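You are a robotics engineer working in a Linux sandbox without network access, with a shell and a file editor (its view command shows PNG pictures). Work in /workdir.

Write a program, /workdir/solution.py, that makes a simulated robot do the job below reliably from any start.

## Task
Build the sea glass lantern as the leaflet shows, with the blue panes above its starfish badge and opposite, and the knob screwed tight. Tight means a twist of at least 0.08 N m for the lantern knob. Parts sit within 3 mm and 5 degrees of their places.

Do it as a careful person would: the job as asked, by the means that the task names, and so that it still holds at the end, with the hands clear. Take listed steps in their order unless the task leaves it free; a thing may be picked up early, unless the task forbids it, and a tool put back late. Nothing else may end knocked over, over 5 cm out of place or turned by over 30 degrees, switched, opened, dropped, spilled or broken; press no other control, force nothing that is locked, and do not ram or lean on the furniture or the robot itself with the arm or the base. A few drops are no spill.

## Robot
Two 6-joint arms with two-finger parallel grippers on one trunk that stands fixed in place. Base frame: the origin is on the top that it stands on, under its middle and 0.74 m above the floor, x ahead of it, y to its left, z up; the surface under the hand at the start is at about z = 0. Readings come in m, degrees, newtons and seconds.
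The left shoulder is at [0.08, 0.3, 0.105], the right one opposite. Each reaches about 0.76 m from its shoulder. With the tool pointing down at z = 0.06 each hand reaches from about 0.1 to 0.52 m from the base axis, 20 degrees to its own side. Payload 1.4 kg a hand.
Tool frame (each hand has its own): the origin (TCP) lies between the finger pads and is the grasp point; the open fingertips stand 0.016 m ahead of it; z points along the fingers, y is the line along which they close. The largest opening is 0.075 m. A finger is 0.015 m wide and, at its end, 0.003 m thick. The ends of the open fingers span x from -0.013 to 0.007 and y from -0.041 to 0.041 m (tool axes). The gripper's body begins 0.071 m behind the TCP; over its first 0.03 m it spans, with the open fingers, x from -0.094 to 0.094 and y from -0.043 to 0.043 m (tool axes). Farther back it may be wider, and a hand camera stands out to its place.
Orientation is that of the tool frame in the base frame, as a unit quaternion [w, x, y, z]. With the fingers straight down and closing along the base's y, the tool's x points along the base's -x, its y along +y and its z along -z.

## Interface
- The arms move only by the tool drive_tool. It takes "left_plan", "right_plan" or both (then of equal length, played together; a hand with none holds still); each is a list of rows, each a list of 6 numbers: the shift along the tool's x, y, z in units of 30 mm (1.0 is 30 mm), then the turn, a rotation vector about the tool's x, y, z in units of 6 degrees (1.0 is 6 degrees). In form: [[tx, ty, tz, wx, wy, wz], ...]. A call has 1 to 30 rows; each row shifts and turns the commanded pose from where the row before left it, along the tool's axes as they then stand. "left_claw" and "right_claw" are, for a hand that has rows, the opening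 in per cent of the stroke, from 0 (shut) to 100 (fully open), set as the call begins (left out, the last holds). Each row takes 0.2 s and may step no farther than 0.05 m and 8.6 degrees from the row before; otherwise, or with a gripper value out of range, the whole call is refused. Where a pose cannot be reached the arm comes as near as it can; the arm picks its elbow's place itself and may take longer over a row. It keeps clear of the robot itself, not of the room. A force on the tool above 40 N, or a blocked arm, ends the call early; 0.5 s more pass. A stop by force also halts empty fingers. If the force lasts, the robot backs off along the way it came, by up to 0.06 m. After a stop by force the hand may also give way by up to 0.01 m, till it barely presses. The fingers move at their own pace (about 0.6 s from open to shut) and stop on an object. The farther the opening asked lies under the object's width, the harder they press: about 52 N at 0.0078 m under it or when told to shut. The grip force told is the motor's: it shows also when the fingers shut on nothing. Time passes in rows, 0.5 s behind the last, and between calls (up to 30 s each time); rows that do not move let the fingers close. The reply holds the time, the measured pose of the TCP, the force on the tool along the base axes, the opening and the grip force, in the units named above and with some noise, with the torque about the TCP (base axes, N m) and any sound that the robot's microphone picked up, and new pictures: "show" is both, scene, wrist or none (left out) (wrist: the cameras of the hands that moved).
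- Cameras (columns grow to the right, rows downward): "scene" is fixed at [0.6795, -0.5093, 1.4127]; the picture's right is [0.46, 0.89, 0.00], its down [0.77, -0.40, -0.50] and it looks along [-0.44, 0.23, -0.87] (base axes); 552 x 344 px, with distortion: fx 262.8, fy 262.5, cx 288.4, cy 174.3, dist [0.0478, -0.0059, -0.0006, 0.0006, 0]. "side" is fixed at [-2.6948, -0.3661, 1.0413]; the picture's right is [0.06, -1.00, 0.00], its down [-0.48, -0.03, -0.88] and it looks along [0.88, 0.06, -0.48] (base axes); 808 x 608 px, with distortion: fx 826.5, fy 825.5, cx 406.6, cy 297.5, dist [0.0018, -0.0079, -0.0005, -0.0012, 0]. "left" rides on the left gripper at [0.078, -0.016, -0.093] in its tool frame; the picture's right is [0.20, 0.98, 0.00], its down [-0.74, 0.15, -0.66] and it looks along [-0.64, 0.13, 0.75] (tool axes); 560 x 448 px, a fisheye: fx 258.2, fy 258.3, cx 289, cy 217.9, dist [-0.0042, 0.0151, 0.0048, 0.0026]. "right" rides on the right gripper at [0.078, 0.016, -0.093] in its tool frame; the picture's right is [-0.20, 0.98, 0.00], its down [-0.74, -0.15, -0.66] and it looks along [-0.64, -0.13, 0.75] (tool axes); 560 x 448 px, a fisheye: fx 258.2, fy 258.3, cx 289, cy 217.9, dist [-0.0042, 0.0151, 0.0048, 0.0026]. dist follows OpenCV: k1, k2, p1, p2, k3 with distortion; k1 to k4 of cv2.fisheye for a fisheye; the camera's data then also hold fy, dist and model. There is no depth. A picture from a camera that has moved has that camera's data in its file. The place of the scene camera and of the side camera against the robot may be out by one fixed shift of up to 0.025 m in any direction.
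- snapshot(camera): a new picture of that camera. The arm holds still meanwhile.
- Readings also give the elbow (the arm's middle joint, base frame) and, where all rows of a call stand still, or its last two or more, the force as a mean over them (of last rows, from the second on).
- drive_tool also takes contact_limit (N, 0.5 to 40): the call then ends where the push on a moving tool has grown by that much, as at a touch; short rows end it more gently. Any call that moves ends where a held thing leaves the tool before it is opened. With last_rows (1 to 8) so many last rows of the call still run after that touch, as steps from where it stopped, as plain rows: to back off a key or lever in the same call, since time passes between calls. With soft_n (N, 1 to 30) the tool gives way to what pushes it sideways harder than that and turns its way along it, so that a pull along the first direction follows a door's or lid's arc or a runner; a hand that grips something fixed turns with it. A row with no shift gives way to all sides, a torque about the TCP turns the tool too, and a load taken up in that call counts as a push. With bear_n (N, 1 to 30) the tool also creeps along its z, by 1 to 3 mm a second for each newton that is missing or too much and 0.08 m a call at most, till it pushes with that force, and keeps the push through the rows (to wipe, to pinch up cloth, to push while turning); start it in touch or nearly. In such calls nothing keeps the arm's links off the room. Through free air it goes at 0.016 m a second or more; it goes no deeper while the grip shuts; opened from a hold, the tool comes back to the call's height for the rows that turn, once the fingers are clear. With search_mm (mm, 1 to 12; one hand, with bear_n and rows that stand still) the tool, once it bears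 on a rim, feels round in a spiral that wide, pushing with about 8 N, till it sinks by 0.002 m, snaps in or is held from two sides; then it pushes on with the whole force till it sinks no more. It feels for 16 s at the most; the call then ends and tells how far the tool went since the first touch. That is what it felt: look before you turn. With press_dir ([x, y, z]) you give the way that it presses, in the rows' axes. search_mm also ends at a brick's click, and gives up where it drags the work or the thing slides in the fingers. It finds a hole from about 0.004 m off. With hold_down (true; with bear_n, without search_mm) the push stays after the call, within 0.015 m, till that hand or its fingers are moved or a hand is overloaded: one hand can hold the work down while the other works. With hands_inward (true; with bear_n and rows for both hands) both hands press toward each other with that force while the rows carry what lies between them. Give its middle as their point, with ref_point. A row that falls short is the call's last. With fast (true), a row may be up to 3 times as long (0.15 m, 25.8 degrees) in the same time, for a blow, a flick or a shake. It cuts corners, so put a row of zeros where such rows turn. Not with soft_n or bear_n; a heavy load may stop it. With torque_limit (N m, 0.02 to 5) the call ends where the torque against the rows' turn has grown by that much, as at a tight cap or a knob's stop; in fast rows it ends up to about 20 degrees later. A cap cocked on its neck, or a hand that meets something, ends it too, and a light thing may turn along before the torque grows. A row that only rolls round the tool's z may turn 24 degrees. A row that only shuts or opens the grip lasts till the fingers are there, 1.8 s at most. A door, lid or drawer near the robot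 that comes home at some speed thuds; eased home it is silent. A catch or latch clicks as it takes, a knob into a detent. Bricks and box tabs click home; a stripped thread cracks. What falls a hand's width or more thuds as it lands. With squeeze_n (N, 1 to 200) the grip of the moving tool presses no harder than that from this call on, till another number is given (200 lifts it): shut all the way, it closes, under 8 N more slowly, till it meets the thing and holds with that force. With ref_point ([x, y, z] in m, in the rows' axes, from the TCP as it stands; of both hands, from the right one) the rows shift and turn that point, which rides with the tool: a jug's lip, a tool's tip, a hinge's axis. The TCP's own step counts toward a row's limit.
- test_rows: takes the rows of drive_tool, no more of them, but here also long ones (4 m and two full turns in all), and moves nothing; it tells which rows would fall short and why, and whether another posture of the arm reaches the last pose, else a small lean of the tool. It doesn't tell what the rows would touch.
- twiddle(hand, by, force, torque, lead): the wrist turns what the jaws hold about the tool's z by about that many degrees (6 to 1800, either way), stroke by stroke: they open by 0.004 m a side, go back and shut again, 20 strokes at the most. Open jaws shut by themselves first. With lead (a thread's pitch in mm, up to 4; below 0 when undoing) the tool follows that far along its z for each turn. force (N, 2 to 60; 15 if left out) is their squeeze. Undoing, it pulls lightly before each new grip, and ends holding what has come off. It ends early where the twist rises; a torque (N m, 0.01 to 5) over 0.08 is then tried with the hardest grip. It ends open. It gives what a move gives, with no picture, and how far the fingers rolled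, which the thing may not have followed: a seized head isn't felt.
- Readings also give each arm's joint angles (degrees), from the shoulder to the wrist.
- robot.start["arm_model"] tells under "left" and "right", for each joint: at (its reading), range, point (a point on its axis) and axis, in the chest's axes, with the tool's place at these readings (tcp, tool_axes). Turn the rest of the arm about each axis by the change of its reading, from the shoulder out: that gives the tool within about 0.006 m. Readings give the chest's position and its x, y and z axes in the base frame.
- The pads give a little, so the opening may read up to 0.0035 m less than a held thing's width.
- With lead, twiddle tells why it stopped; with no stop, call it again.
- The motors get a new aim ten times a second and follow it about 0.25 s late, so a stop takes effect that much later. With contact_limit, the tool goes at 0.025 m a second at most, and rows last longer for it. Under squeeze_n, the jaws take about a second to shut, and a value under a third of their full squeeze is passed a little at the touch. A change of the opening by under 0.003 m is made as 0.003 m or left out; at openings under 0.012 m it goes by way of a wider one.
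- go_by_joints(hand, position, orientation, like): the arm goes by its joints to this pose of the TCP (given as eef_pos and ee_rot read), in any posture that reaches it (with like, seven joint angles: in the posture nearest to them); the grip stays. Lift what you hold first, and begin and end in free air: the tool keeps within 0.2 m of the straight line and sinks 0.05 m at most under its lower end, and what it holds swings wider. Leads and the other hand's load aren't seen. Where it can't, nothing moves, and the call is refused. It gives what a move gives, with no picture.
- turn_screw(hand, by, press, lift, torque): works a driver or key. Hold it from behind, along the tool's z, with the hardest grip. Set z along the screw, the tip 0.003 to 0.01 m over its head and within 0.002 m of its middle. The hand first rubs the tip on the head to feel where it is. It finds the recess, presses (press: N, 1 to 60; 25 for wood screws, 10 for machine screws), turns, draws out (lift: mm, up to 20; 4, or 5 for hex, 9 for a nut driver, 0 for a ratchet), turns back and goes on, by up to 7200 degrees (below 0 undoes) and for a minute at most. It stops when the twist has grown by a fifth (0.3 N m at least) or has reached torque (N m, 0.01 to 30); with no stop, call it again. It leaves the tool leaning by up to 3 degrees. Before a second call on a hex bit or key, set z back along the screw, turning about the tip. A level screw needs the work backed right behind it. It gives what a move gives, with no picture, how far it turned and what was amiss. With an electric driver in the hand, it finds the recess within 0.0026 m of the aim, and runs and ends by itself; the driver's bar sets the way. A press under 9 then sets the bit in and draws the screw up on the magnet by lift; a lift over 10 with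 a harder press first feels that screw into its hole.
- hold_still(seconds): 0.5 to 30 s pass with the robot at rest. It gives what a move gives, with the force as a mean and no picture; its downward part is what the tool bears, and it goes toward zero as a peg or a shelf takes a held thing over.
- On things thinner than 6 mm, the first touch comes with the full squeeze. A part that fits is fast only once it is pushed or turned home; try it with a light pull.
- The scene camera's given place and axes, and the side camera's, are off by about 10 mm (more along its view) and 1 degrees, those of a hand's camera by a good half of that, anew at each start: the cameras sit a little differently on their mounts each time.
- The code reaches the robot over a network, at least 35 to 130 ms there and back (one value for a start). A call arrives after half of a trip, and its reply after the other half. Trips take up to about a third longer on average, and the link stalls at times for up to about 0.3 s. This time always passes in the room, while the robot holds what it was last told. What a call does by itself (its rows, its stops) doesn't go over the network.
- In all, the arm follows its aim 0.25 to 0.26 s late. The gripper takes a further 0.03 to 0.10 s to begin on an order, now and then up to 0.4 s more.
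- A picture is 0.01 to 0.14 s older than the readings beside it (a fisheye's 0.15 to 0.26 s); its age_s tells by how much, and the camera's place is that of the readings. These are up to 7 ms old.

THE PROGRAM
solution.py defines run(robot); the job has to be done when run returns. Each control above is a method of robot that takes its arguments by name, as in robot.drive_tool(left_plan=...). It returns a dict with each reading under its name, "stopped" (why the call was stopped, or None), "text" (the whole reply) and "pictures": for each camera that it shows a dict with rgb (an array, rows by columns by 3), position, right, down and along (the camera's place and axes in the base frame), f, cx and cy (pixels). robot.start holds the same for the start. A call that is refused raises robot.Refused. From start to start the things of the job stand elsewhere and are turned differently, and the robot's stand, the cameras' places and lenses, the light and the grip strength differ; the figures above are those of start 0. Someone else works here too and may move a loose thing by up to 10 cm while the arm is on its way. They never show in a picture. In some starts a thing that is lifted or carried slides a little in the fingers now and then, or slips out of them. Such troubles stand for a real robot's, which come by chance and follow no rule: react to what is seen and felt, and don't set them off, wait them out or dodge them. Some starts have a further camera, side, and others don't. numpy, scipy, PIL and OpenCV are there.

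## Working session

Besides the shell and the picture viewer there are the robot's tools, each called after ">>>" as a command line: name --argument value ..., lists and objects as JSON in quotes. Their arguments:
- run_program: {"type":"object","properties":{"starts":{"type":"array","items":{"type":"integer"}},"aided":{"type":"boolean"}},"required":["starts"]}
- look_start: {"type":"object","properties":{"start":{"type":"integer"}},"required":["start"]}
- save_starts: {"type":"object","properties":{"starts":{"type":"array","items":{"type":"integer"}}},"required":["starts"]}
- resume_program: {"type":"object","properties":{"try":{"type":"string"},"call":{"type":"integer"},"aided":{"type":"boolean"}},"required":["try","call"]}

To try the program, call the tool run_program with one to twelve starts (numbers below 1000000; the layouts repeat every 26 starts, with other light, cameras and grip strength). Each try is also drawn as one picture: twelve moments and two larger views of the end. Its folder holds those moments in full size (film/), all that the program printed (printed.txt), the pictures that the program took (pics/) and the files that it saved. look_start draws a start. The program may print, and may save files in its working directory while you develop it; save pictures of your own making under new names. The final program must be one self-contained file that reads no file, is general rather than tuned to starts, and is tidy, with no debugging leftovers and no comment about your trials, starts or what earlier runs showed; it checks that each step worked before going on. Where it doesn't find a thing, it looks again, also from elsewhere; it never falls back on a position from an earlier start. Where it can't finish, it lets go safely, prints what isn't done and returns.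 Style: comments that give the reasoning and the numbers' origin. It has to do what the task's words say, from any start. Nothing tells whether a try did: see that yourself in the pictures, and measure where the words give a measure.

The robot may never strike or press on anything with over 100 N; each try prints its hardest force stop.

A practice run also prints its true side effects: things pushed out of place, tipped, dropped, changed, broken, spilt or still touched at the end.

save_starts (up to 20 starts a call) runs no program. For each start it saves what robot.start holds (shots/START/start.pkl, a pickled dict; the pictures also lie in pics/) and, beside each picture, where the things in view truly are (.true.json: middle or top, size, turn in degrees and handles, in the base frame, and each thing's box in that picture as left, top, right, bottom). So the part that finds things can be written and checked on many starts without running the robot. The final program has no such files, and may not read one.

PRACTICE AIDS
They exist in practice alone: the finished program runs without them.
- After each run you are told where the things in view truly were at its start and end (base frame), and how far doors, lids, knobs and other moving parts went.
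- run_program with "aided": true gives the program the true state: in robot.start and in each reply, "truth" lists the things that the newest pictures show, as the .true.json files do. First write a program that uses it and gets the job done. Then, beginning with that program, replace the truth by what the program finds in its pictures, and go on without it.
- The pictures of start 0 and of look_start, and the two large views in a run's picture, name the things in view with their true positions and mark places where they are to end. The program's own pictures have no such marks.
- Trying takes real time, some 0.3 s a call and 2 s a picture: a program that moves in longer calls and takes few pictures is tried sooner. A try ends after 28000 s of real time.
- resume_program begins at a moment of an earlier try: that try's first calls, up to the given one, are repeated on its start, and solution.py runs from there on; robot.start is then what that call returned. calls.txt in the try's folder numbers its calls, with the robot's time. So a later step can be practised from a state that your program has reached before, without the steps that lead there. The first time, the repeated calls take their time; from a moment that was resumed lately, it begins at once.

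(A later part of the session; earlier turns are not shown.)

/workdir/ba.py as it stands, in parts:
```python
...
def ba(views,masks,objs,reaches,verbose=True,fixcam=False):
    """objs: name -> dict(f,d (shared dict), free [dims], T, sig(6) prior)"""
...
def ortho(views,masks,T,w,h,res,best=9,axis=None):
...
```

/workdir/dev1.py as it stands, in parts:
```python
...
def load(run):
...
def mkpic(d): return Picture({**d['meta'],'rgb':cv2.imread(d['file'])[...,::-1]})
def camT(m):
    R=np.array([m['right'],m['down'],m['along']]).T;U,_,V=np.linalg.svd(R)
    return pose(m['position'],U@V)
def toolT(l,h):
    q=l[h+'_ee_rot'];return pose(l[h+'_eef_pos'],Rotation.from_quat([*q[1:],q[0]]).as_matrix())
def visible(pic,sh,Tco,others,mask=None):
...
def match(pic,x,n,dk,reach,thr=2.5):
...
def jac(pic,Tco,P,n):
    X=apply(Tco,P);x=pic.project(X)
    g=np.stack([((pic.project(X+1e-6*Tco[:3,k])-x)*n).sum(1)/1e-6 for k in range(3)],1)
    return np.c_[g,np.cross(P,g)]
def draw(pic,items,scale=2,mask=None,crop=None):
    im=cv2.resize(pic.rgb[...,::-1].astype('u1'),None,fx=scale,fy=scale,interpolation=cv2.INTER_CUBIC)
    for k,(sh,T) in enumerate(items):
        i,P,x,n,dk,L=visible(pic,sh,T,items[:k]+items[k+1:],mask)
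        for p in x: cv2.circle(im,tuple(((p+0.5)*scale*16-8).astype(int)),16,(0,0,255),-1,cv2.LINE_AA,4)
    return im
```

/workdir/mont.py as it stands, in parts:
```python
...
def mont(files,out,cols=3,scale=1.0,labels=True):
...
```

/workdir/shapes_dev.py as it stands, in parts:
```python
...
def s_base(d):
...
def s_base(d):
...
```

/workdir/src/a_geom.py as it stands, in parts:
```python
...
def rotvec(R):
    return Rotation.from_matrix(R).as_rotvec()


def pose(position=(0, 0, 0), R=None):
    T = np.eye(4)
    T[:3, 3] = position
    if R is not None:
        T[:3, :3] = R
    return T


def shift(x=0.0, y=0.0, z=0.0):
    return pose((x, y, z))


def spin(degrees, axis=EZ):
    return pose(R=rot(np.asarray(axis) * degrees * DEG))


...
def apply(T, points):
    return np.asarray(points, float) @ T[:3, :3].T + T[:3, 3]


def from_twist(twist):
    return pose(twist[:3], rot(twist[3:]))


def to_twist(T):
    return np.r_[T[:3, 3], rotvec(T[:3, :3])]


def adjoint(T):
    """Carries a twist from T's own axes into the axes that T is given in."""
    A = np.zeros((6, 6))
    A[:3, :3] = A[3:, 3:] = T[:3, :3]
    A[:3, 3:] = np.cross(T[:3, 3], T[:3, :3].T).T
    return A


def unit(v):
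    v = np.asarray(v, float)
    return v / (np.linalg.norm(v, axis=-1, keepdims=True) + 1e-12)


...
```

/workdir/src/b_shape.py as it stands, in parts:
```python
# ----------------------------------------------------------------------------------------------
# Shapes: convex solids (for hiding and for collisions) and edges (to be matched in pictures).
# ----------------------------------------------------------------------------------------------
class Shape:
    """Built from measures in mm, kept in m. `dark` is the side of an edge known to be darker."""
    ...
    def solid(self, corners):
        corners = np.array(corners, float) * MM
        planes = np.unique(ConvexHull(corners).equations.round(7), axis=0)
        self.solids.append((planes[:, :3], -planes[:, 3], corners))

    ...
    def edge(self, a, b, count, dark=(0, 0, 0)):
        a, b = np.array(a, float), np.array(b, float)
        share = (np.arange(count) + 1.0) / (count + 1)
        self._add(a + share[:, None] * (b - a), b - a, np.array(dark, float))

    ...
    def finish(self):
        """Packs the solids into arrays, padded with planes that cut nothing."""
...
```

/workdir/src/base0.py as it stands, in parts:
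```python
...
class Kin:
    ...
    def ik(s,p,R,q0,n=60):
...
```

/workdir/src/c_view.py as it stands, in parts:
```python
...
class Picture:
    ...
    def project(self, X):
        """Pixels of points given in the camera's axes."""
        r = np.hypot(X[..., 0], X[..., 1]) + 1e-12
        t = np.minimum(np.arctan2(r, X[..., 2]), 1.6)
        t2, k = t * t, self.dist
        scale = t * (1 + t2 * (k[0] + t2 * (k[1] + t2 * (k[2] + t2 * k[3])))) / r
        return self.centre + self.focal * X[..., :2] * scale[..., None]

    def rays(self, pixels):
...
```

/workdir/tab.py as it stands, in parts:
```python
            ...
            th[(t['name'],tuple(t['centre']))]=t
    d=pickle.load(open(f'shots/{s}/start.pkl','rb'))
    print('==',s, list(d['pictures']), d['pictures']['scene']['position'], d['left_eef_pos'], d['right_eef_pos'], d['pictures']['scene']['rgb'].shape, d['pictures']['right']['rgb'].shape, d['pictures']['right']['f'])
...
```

View /workdir/v/a.png

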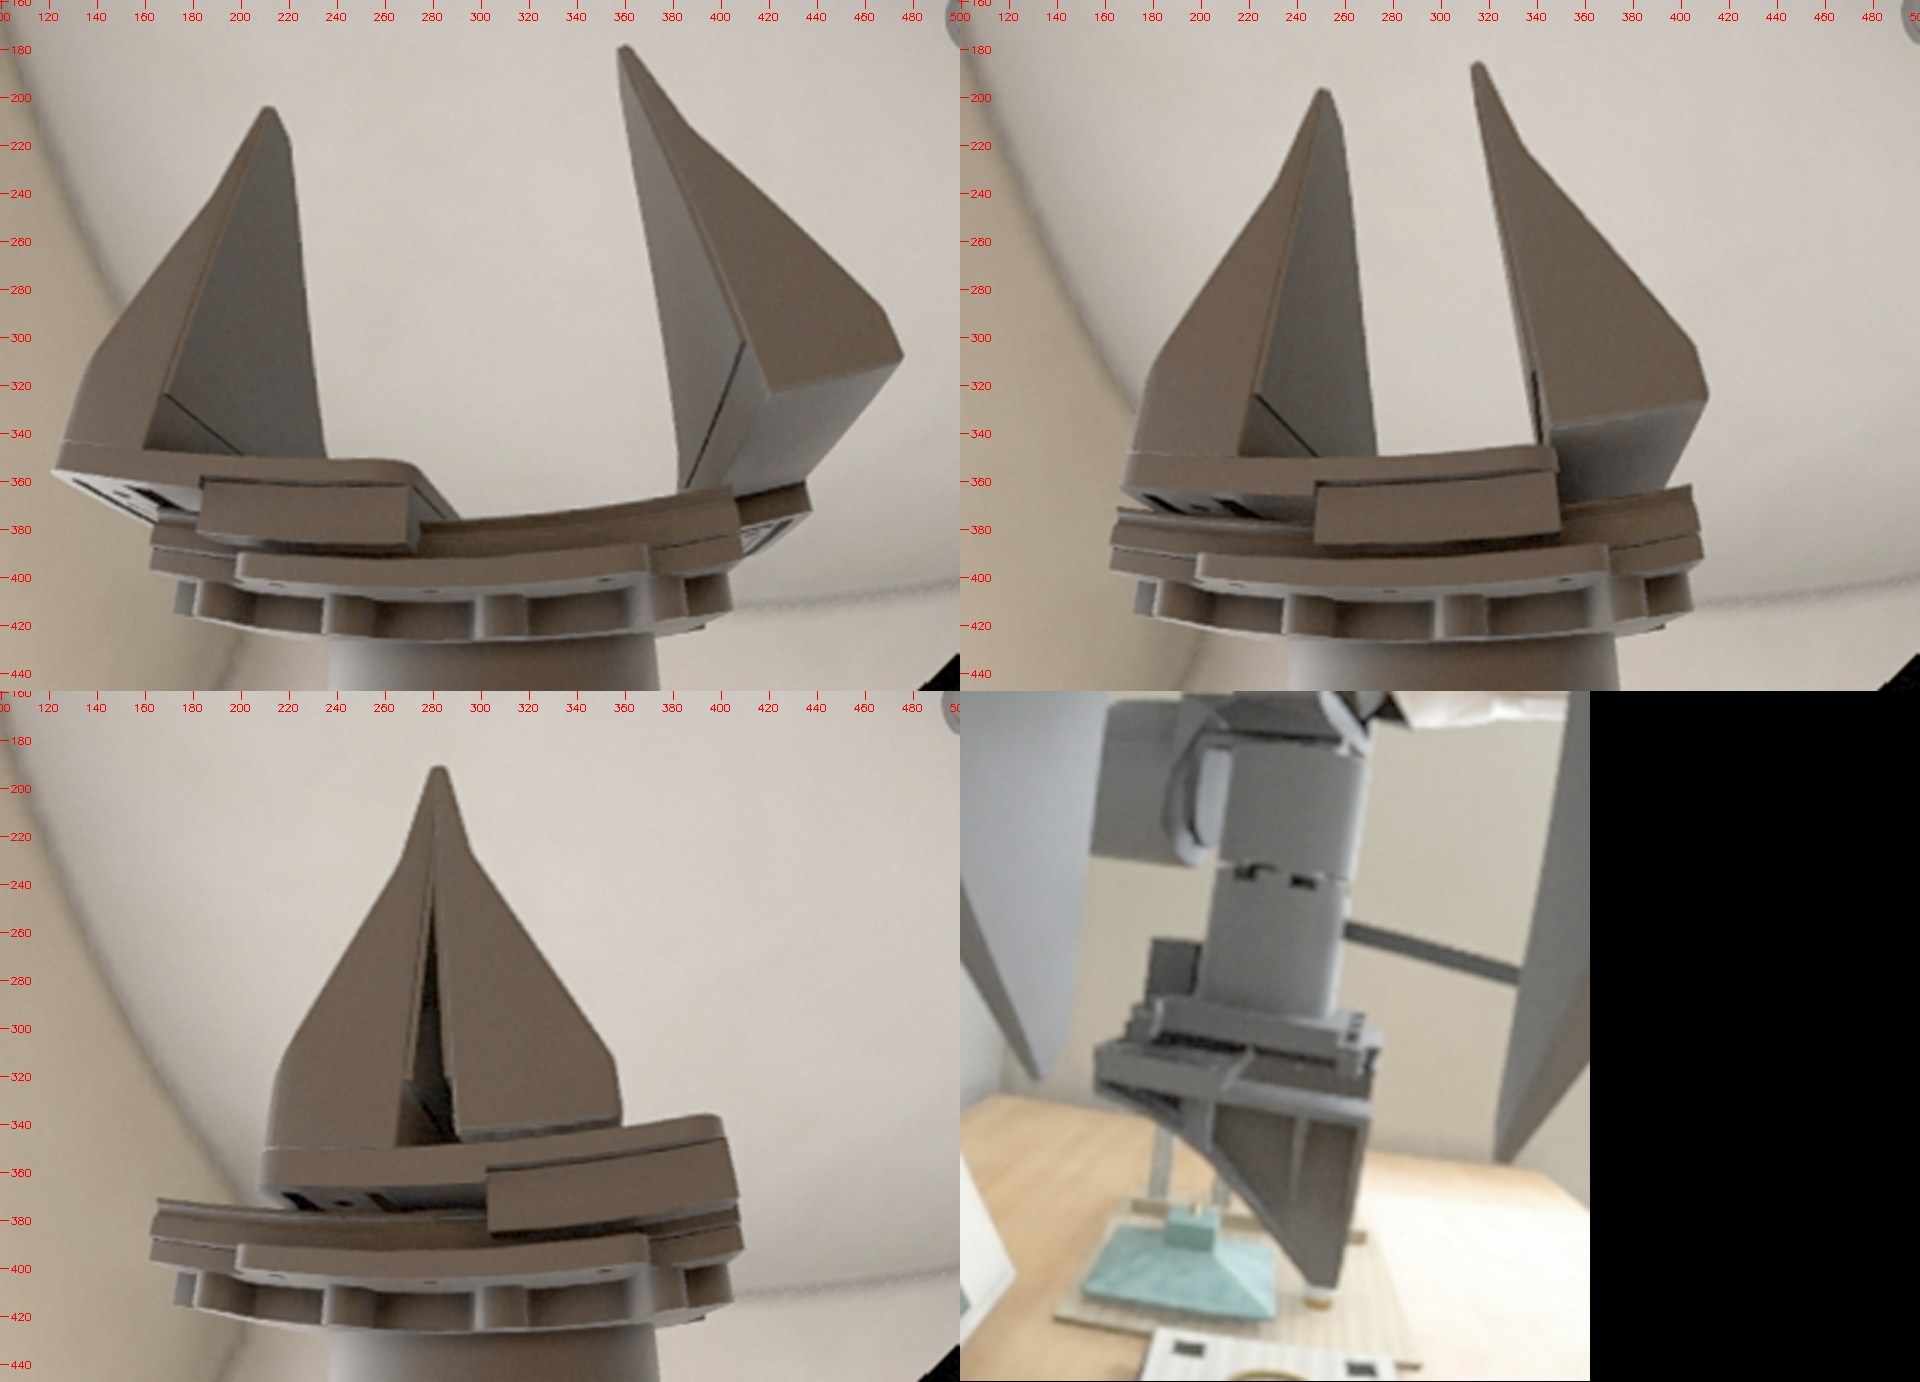

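```bash
cd /workdir; cat > t.py <<'E'
from ba import *
D=load('runs/005_start3')
pic=mkpic(D[0])
def nominal(h):
    s=-1 if h=='left' else 1
    p=np.array([.078,s*.016,-.093]);z=unit(np.array([-0.6432,-s*0.1327,0.7541]));x=unit(np.array([-s*0.2027,0.9792,0]));x=unit(x-z*(x@z))
    return pose(p,np.c_[x,np.cross(z,x),z])
Tc=nominal('right')@from_twist(np.array([0,-.003,0.0005,-.3*DEG,.8*DEG,-.6*DEG]))
def tri(obs,side):
    A=np.zeros((3,3));b=np.zeros(3)
    for px,w in zip(obs,(.075,.03,0)):
        if px is None: continue
        d=Tc[:3,:3]@pic.rays(np.array(px));o=Tc[:3,3]-side*w/2*EY;M=np.eye(3)-np.outer(d,d);A+=M;b+=M@o
    return (np.linalg.solve(A,b)*1e3).round(1)
def s(x,y,k):
    ox,oy=[(0,0),(960,0),(0,691)][k];return ((x-ox)/2.4+100-.5,(y-oy)/2.4+160-.5)
for n,side,o in [('A tip',-1,[(268,106),(1323,88),(434,766)]),('A root in',-1,[(144,447),(1238,453),(396,1146)]),('A knee',-1,[(95,353),(1156,358),(285,1052)]),('A root out',-1,[(61,440),(1133,450),(267,1149)]),('A kink',-1,[(215,197),(1278,180),(402,856)]),('A back',-1,[(291,143),(1342,122),None]),('A slit',-1,[(165,394),(1255,393),(404,1078)]),('A plate out',-1,[(52,469),(1120,488),(263,1192)]),('A plate in',-1,[(412,464),(1557,445),(718,1114)]),('A block',-1,[(205,481),(1317,485),(488,1170)]),('A block2',-1,[(197,532),(1316,543),(489,1233)]),('A block3',-1,[(407,543),(1560,532),(740,1195)]),
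 ('B tip',1,[(626,45),(1478,62),(443,766)]),('B root in',1,[(771,394),(1552,428),(459,1133)]),('B root out',1,[(904,357),(1708,394),(622,1116)]),('B knee',1,[(884,309),(1695,346),(613,1054)]),('B kink',1,[(686,123),(1526,148),(471,852)]),('B slit',1,[(744,343),(1535,371),(451,1078)]),('B back',1,[(679,488),None,None]),('B far',1,[(806,480),(1665,487),None])]:
    px=[None if p is None else s(*p,k) for k,p in enumerate(o)]
    if sum(p is not None for p in px)>1: print(n,tri(px,side))
def plane(p,k,axis,val):
    d=Tc[:3,:3]@pic.rays(np.array(s(*p,k)));o=Tc[:3,3];return ((o+d*(val-o[axis])/d[axis])*1e3).round(1)
print('A back edge',plane((327,457),0,1,-.0375-.002),plane((291,143),0,1,-.0375),'B back',plane((679,488),0,1,.0375+.002),plane((621,90),0,1,.0375))
for p in [(157,1200),(739,1193),(150,1260),(745,1243),(178,1302),(730,1290),(330,1380),(657,1370),(237,1243),(645,1236)]: print(p,[plane(p,2,0,x) for x in(-0.012,-0.005)])
E
python3 t.py
```

```text
A tip [ 7.6 -1.3 13.6]
A root in [  8.7  -4.5 -64.4]
A knee [  5.4 -23.4 -47.4]
A root out [  7.7 -22.1 -64.4]
A kink [  8.   -6.4 -13. ]
A back [-4.2 -0.4 15. ]
A slit [  7.6  -4.  -54.8]
A plate out [  8.1 -21.9 -70.2]
A plate in [  7.1  34.9 -65. ]
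A block [  8.2   6.5 -68.3]
A block2 [  7.5   6.4 -75.7]
A block3 [  8.3  34.6 -75.8]
B tip [ 9.2  1.1 11.9]
B root in [ 10.1   4.  -63.7]
B root out [ 10.3  23.1 -63.5]
B knee [ 10.5  23.2 -56. ]
B kink [  8.6   6.4 -13.8]
B slit [  9.2   2.9 -55.6]
B far [-50.7  28.5 -59.8]
A back edge [-54.7 -39.5 -41.5] [ -4.2 -37.5  13.7] B back [-57.   39.5 -55.5] [-3.1 37.5 13.7]
(157, 1200) [array([-12. , -52.5, -68.4]), array([ -5. , -47.3, -70.1])]
(739, 1193) [array([-12. ,  40.2, -71. ]), array([ -5. ,  38.4, -72.5])]
(150, 1260) [array([-12. , -51.5, -79.3]), array([ -5. , -46.3, -80.1])]
(745, 1243) [array([-12. ,  39.6, -78.6]), array([ -5. ,  37.8, -79.5])]
(178, 1302) [array([-12. , -44.6, -85.5]), array([ -5. , -40. , -85.9])]
(730, 1290) [array([-12. ,  36.3, -84.8]), array([ -5. ,  34.8, -85.3])]
(330, 1380) [array([-12. , -18.4, -94.2]), array([ -5. , -15.7, -93.9])]
(657, 1370) [array([-12. ,  25.3, -94. ]), array([ -5. ,  24.6, -93.8])]
(237, 1243) [array([-12. , -35.5, -74.3]), array([ -5. , -31.6, -75.5])]
(645, 1236) [array([-12. ,  25.8, -74.8]), array([ -5. ,  25.1, -76. ])]
```

```bash
cd /workdir; cat >> shapes_dev.py <<'E'
def nominal(h):
    s=-1 if h=='left' else 1
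    p=np.array([.078,s*.016,-.093]);z=unit(np.array([-0.6432,-s*0.1327,0.7541]));x=unit(np.array([-s*0.2027,0.9792,0]));x=unit(x-z*(x@z))
    return pose(p,np.c_[x,np.cross(z,x),z])
E
cat > t.py <<'E'
from ba import *
d=dict(xf=7.5,zt=14.5,yt=2.5,yk=6.4,zk=-13,yo=23,zo=-52,zr=-64,yi0=0.3,yi1=4.2,xb0=-5,xb1=-40,yb1=2.5,zbr=-64,yor=23)
def finger(d,s,near):
    sh=Shape();x=d['xf']
    sh.solid([(x,s*d['yi0'],d['zt']),(x,s*d['yt'],d['zt']),(-5,0,d['zt']),(x,s*d['yi1'],-64),(x,s*d['yt']*2,-64),(-50,s*3.5,-45),(-50,s*4.5,-64)])
    sh.edge((x,s*d['yt'],d['zt']),(x,s*d['yk'],d['zk']),12,(0,-s,0))
    sh.edge((x,s*d['yk'],d['zk']),(x,s*d['yo'],d['zo']),20,(0,-s,0))
    sh.edge((x,s*d['yo'],d['zo']-2),(x,s*d['yor'],-63),4,(0,-s,0))
    sh.edge((d['xb0'],s*d['yi0'],d['zt']),(d['xb1'],s*d['yb1'],-32),22,(0,s,0))
    sh.edge((x,s*d['yi0'],d['zt']),(x,s*d['yi1'],-60),14)
    sh.edge((x,0,d['zt']),(x,s*d['yt'],d['zt']),1,(0,0,-1))
    if near: sh.edge((x,-s*1,d['zr']),(x,-s*30,d['zr']),10,(0,0,-1))
    else: sh.edge((x,s*5,d['zbr']),(x,s*23,d['zbr']),8)
    return sh.finish()
groups=[]
for s in range(40):
    st=pickle.load(open(f'shots/{s}/start.pkl','rb'))
    for h in('left','right'): groups.append(dict(h=h,T=nominal(h),pics=[(Picture(st['pictures'][h]),st[h+'_grip_width'])],s=s))
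for s in(1,3):
    g=[g for g in groups if g['s']==s and g['h']=='right'][0]
    g['pics']+=[(mkpic(v),v['l']['right_grip_width']) for v in load(f'runs/005_start{s}')[:6]]
def shapes(d,h):
    m=1 if h=='right' else -1
    return [(finger(d,-m,True),-m),(finger(d,m,False),m)]
keys=list(d)
def step(reach,dims):
    n=6*len(groups)+len(keys);blocks=[]
    S={h:shapes(d,h) for h in('left','right')};SD={(h,k):shapes({**d,k:d[k]+.05},h) for h in S for k in keys}
    for gi,g in enumerate(groups):
        g['r']=[]
        for pic,w in g['pics']:
            rel=[inv(g['T'])@shift(y=s*w/2) for _,s in S[g['h']]]
            for j,(sh,s) in enumerate(S[g['h']]):
                i,P,x,nn,dk,L=visible(pic,sh,rel[j],[(S[g['h']][1-j][0],rel[1-j])])
                off,wt=match(pic,x,nn,dk,reach);J=jac(pic,rel[j],P,nn)
                Js=[-J@adjoint(inv(rel[j]))]+[(((SD[g['h'],k][j][0].points[i]-P)/.05)*J[:,:3]).sum(1)[:,None]*dims for k in keys]
                blocks.append((np.r_[6*gi+np.arange(6),6*len(groups)+np.arange(len(keys))],np.hstack(Js),off,wt*(0.3 if len(g['pics'])==1 else 1)));g['r'].append(np.c_[off,wt,L+10*j])
    H0=np.r_[np.tile(0.05/np.array([.004]*3+[.6*DEG]*3)**2,len(groups)),[0.02]*len(keys)]
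    b0=-H0*np.r_[np.concatenate([to_twist(inv(nominal(g['h']))@g['T']) for g in groups]),[0]*len(keys)]
    x=np.zeros(n)
    for it in range(4):
        H=np.diag(H0);b=b0.copy()
        for c,J,off,w in blocks:
            r=off-J@x[c];ww=w/(1+(r/(0.2*reach))**2)**(1 if it<2 else 2);H[np.ix_(c,c)]+=J.T@(ww[:,None]*J);b[c]+=J.T@(ww*off)
        x=np.linalg.solve(H,b)
    for gi,g in enumerate(groups): g['T']=g['T']@from_twist(x[6*gi:6*gi+6])
    for j,k in enumerate(keys): d[k]+=x[6*len(groups)+j]
rng=np.random.default_rng(0)
for g in groups:
    pic,w=g['pics'][0];lum=cv2.GaussianBlur(pic.channels[...,0],(0,0),2.5);A=[];B=[]
    for sh,s in shapes(d,g['h']):
        k=np.abs(sh.dark).sum(1)>0;A.append(sh.points[k]+s*w/2*EY+0.002*sh.dark[k]);B.append(sh.points[k]+s*w/2*EY-0.002*sh.dark[k])
    A=apply(inv(g['T']),np.vstack(A));B=apply(inv(g['T']),np.vstack(B))
    t=np.array([(a,b,c) for a in np.arange(-12,13,1.5) for b in np.arange(-12,13,1.5) for c in np.arange(-16,17,2)])*MM
    sc=np.tanh((pic.at(lum,pic.project(B-t[:,None]))-pic.at(lum,pic.project(A-t[:,None])))/40).mean(1)
    g['T']=g['T']@pose(t[sc.argmax()])
for r in(6,4,3): step(r,0)
for r in(4,4,3,3,2,2,2): step(r,1)
print({k:round(float(v),2) for k,v in d.items()})
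E=np.array([to_twist(inv(nominal(g['h']))@g['T']) for g in groups])/([MM]*3+[DEG]*3)
print(E[::2].mean(0),E[1::2].mean(0),E.std(0),np.abs(E).max(0),E[3],E[7],E[2],E[6],sep='\n')
R=np.vstack([r for g in groups for r in g['r']])
for l in np.unique(R[:,2]): k=(R[:,2]==l)&(R[:,1]>.3);print(l,k.sum(),np.median(R[k,0]).round(2),np.median(np.abs(R[k,0])).round(2))
print(np.sort([np.mean([((np.abs(r[:,0])<.7)&(r[:,1]>.3)).mean() for r in g['r']]) for g in groups]).round(2)[:10])
ims=[]
for g,k in((groups[0],0),(groups[7],0),(groups[7],3),(groups[7],6)):
    pic,w=g['pics'][k];ims.append(draw(pic,[(sh,inv(g['T'])@shift(y=s*w/2)) for sh,s in shapes(d,g['h'])],2)[300:800,180:1000])
views,masks=pickle.load(open('cal1b.pkl','rb'))
D=load('runs/005_start1');g=groups[3]
vr=[v for v in views if v['l']['tag']=='side'];Tl=views[-5]['Tc']@inv(camT(views[-5]['meta']))
for k in(0,2):
    vl=D[-7+2*k];pic=mkpic(vl);sh=s_base(d_base);Tb=pose((0.398,-0.175,0))@spin(-45);T=inv(Tl@camT(vl['meta']))@Tb
    for reach in(8,6,4,3,2,2):
        i,P,x,n,dk,L=visible(pic,sh,T,[]);off,w=match(pic,x,n,dk,reach);J=jac(pic,T,P,n);w=w/(1+(off/(.4*reach))**2);T=T@from_twist(np.linalg.solve(J.T@(w[:,None]*J),J.T@(w*off)))
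    vl['Tc']=Tb@inv(T);Tt=vr[k]['Tc']@inv(g['T'])
    im=ortho([vl],masks,Tt@pose((-.03,.04,-.1),np.c_[-EX,EZ*-1,np.cross(-EX,-EZ)*-1]),300,250,0.5,1);ims.append((255*(im/255)**.6).astype('u1'))
mont(ims,'v/a.png',2)
E
time python3 t.py
```

```text
{'xf': 6.6, 'zt': 15.82, 'yt': 2.85, 'yk': 7.63, 'zk': -11.19, 'yo': 23.07, 'zo': -48.34, 'zr': -62.38, 'yi0': -0.73, 'yi1': 3.91, 'xb0': -3.75, 'xb1': -48.72, 'yb1': 2.36, 'zbr': -60.88, 'yor': 22.86}
[ 0.1925 -0.1244 -0.2227 -0.0077  0.0874  0.144 ]
[0.1546 0.1076 0.2391 0.1    0.1424 0.0425]
[3.165  3.2219 6.4644 0.3917 0.3607 0.3564]
[ 9.0516  8.7846 15.658   1.0028  0.8724  0.8236]
[ 6.9521  2.0127 -6.0385 -1.0028 -0.6776  0.5323]
[ 1.9369 -3.3282  1.4213 -0.2392  0.1339 -0.0346]
[-3.4221 -1.4199  7.6701 -0.3119 -0.2243 -0.2907]
[ 1.5106  1.3599 -5.0358 -0.8127  0.4139  0.6764]
0.0 1086 -0.05 0.07
1.0 1775 0.01 0.05
2.0 365 -0.11 0.15
3.0 1953 0.09 0.2
4.0 1012 -0.06 0.19
5.0 86 -0.01 0.1
6.0 168 -0.02 0.38
10.0 1067 -0.05 0.07
11.0 1531 -0.02 0.08
12.0 7 0.2 0.93
13.0 1604 0.02 0.14
14.0 1192 0.04 0.15
15.0 92 0.01 0.1
16.0 670 -0.03 0.13
[0.49 0.55 0.61 0.65 0.65 0.66 0.67 0.67 0.68 0.68]
real	0m10.313s
user	0m9.050s
sys	0m1.361s
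```

View /workdir/v/a.png

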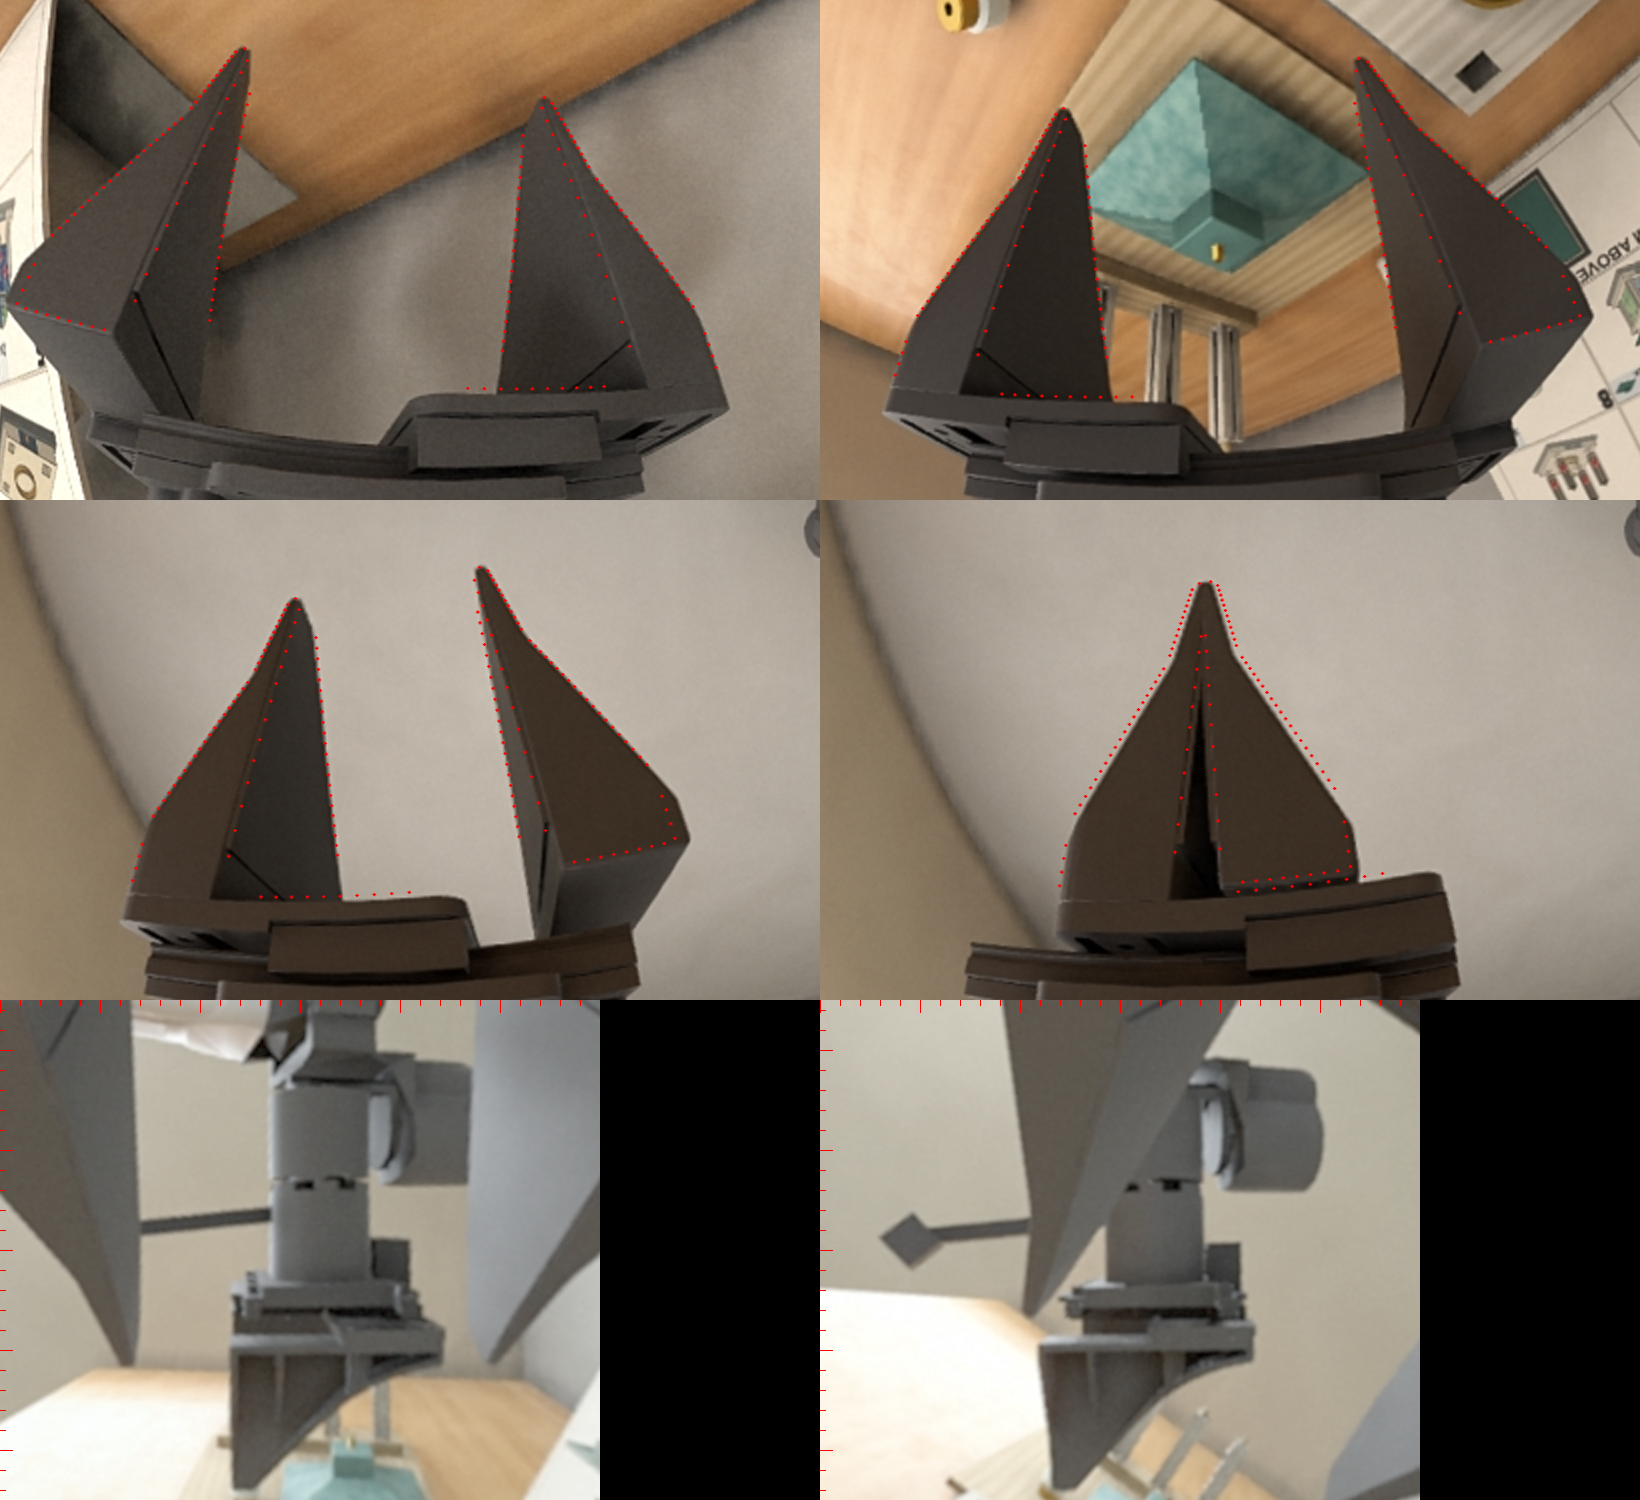

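```bash
cd /workdir
cat > t.py <<'E'
from ba import *
exec(open('src/base0.py').read())
np.set_printoptions(precision=2,suppress=True,linewidth=190)
for s in (1,3):
  st=pickle.load(open(f'shots/{s}/start.pkl','rb'))
  D=load(f'runs/005_start{s}')
  for h in('right','left'):
    k=Kin(st['arm_model'][h],np.array(st['chest position']))
    off=[];dq=[];lag=[];tau=[];eb=[];ang=[];fk=[]
    for d in D:
        if d['hand']!=h or d['l']['tag']!='cal': continue
        l=d['l'];q=np.array(l[h+'_joint angles'])[[0,1,3,4,5,6]]
        Tt=camT(d['meta'])@inv(nominal(h));Tr=toolT(l,h)
        off.append(Tr[:3,3]-Tt[:3,3]);ang.append(rotvec(Tt[:3,:3].T@Tr[:3,:3]))
        qm,_=k.ik(Tt[:3,3],Tt[:3,:3],q);dq.append(qm-q);fk.append(k.fk(q)[0]-Tr[:3,3])
        qc,_=k.ik(*l['cmd'][h],q);lag.append(qc-qm)
        p,R,P,A=k.fk(qm,True);J=np.r_[np.cross(A,p-P).T,A.T];tau.append(J.T@np.r_[l[h+'_mean force'],l[h+'_torque']]);eb.append(P[2]-l[h+'_elbow'])
    off,dq,lag,tau,eb,ang,fk=map(np.array,(off,dq,lag,tau,eb,ang,fk))
    print(s,h,'pos-cam',off.mean(0)*1e3,off.std(0)*1e3,'ang',ang.mean(0)/DEG,ang.std(0)/DEG,'\n  dq',dq.mean(0),dq.std(0),'fk',fk.mean(0)*1e3,fk.std(0)*1e3,'elbow',eb.mean(0)*1e3,eb.std(0)*1e3)
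    for j in range(6):
        a=np.polyfit(lag[:,j]*DEG,tau[:,j],1);print('   j',j,'K %.1f b %.2f corr %.2f'%(a[0],a[1],np.corrcoef(lag[:,j],tau[:,j])[0,1]),'tau',np.percentile(tau[:,j],[5,25,75,95]))
E
python3 t.py
```

```text
1 right pos-cam [ 0.84 -0.21 -0.06] [0.22 0.24 0.16] ang [-0.01  0.    0.  ] [0.04 0.04 0.05] 
  dq [ 0.12 -0.14  0.11  0.03  0.06  0.1 ] [0.07 0.07 0.09 0.07 0.05 0.07] fk [-0.01  0.   -0.06] [0.14 0.22 0.27] elbow [-0.64 -0.24 -0.15] [0.36 0.34 0.27]
   j 0 K -5.7 b 0.01 corr -0.10 tau [-0.4  -0.08  0.14  0.21]
   j 1 K 28.3 b 0.09 corr 0.25 tau [-0.37 -0.25  0.47  0.65]
   j 2 K -55.3 b 0.26 corr -0.30 tau [-1.27 -0.45  1.17  1.53]
   j 3 K 7.6 b 0.19 corr 0.09 tau [-0.87 -0.34  0.73  1.12]
   j 4 K -2.9 b -0.01 corr -0.31 tau [-0.15 -0.07  0.03  0.13]
   j 5 K -5.0 b -0.00 corr -0.55 tau [-0.14 -0.06  0.09  0.15]
1 left pos-cam [ 0.56  0.76 -0.05] [0.16 0.23 0.14] ang [ 0.03 -0.01  0.04] [0.04 0.04 0.04] 
  dq [ 0.11  0.1  -0.17  0.06  0.13  0.17] [0.04 0.06 0.08 0.06 0.03 0.04] fk [-0.26 -0.13 -0.13] [0.22 0.21 0.29] elbow [ 0.   -0.45 -0.05] [0.3  0.32 0.27]
   j 0 K -37.2 b 0.01 corr -0.36 tau [-0.2  -0.13  0.18  0.29]
   j 1 K 56.7 b 0.52 corr 0.41 tau [-0.7  -0.2   0.71  1.06]
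   j 2 K -120.8 b 1.25 corr -0.49 tau [-1.42 -0.62  1.58  1.86]
   j 3 K 28.7 b 0.51 corr 0.30 tau [-1.06 -0.29  1.16  1.48]
   j 4 K -5.2 b -0.01 corr -0.66 tau [-0.13 -0.05  0.05  0.1 ]
   j 5 K -7.5 b 0.00 corr -0.73 tau [-0.14 -0.05  0.09  0.14]
3 right pos-cam [-0.8  -1.02 -0.1 ] [0.23 0.26 0.11] ang [-0.04  0.03 -0.04] [0.05 0.05 0.05] 
  dq [ 0.15  0.22 -0.22 -0.05  0.1   0.18] [0.09 0.09 0.13 0.11 0.05 0.09] fk [ 0.01 -0.    0.06] [0.18 0.25 0.22] elbow [0.83 0.38 0.06] [0.42 0.5  0.41]
   j 0 K -0.3 b 0.03 corr -0.01 tau [-0.19 -0.05  0.14  0.19]
   j 1 K 20.6 b 0.21 corr 0.25 tau [-0.4  -0.28  0.42  0.7 ]
   j 2 K -28.6 b 0.37 corr -0.17 tau [-1.24 -0.75  1.17  1.49]
   j 3 K -2.9 b 0.14 corr -0.04 tau [-0.91 -0.45  0.74  1.13]
   j 4 K -3.3 b -0.02 corr -0.42 tau [-0.15 -0.07  0.02  0.09]
   j 5 K -5.3 b 0.00 corr -0.50 tau [-0.17 -0.05  0.09  0.12]
3 left pos-cam [ 0.33 -0.7  -0.12] [0.2  0.17 0.21] ang [ 0.05  0.01 -0.03] [0.06 0.05 0.03] 
  dq [ 0.   -0.2   0.24 -0.05  0.04 -0.03] [0.04 0.06 0.09 0.06 0.04 0.04] fk [ 0.02 -0.01  0.04] [0.24 0.22 0.28] elbow [-0.42  0.77  0.27] [0.26 0.3  0.36]
   j 0 K -6.0 b 0.03 corr -0.09 tau [-0.27 -0.06  0.16  0.25]
   j 1 K 62.3 b 0.00 corr 0.38 tau [-0.67 -0.23  0.56  0.93]
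   j 2 K 35.0 b 0.49 corr 0.16 tau [-1.56 -0.83  1.45  1.82]
   j 3 K -9.4 b 0.27 corr -0.09 tau [-1.18 -0.66  1.18  1.47]
   j 4 K -2.4 b -0.01 corr -0.26 tau [-0.12 -0.04  0.04  0.09]
   j 5 K -7.1 b 0.05 corr -0.72 tau [-0.09 -0.04  0.09  0.16]
```

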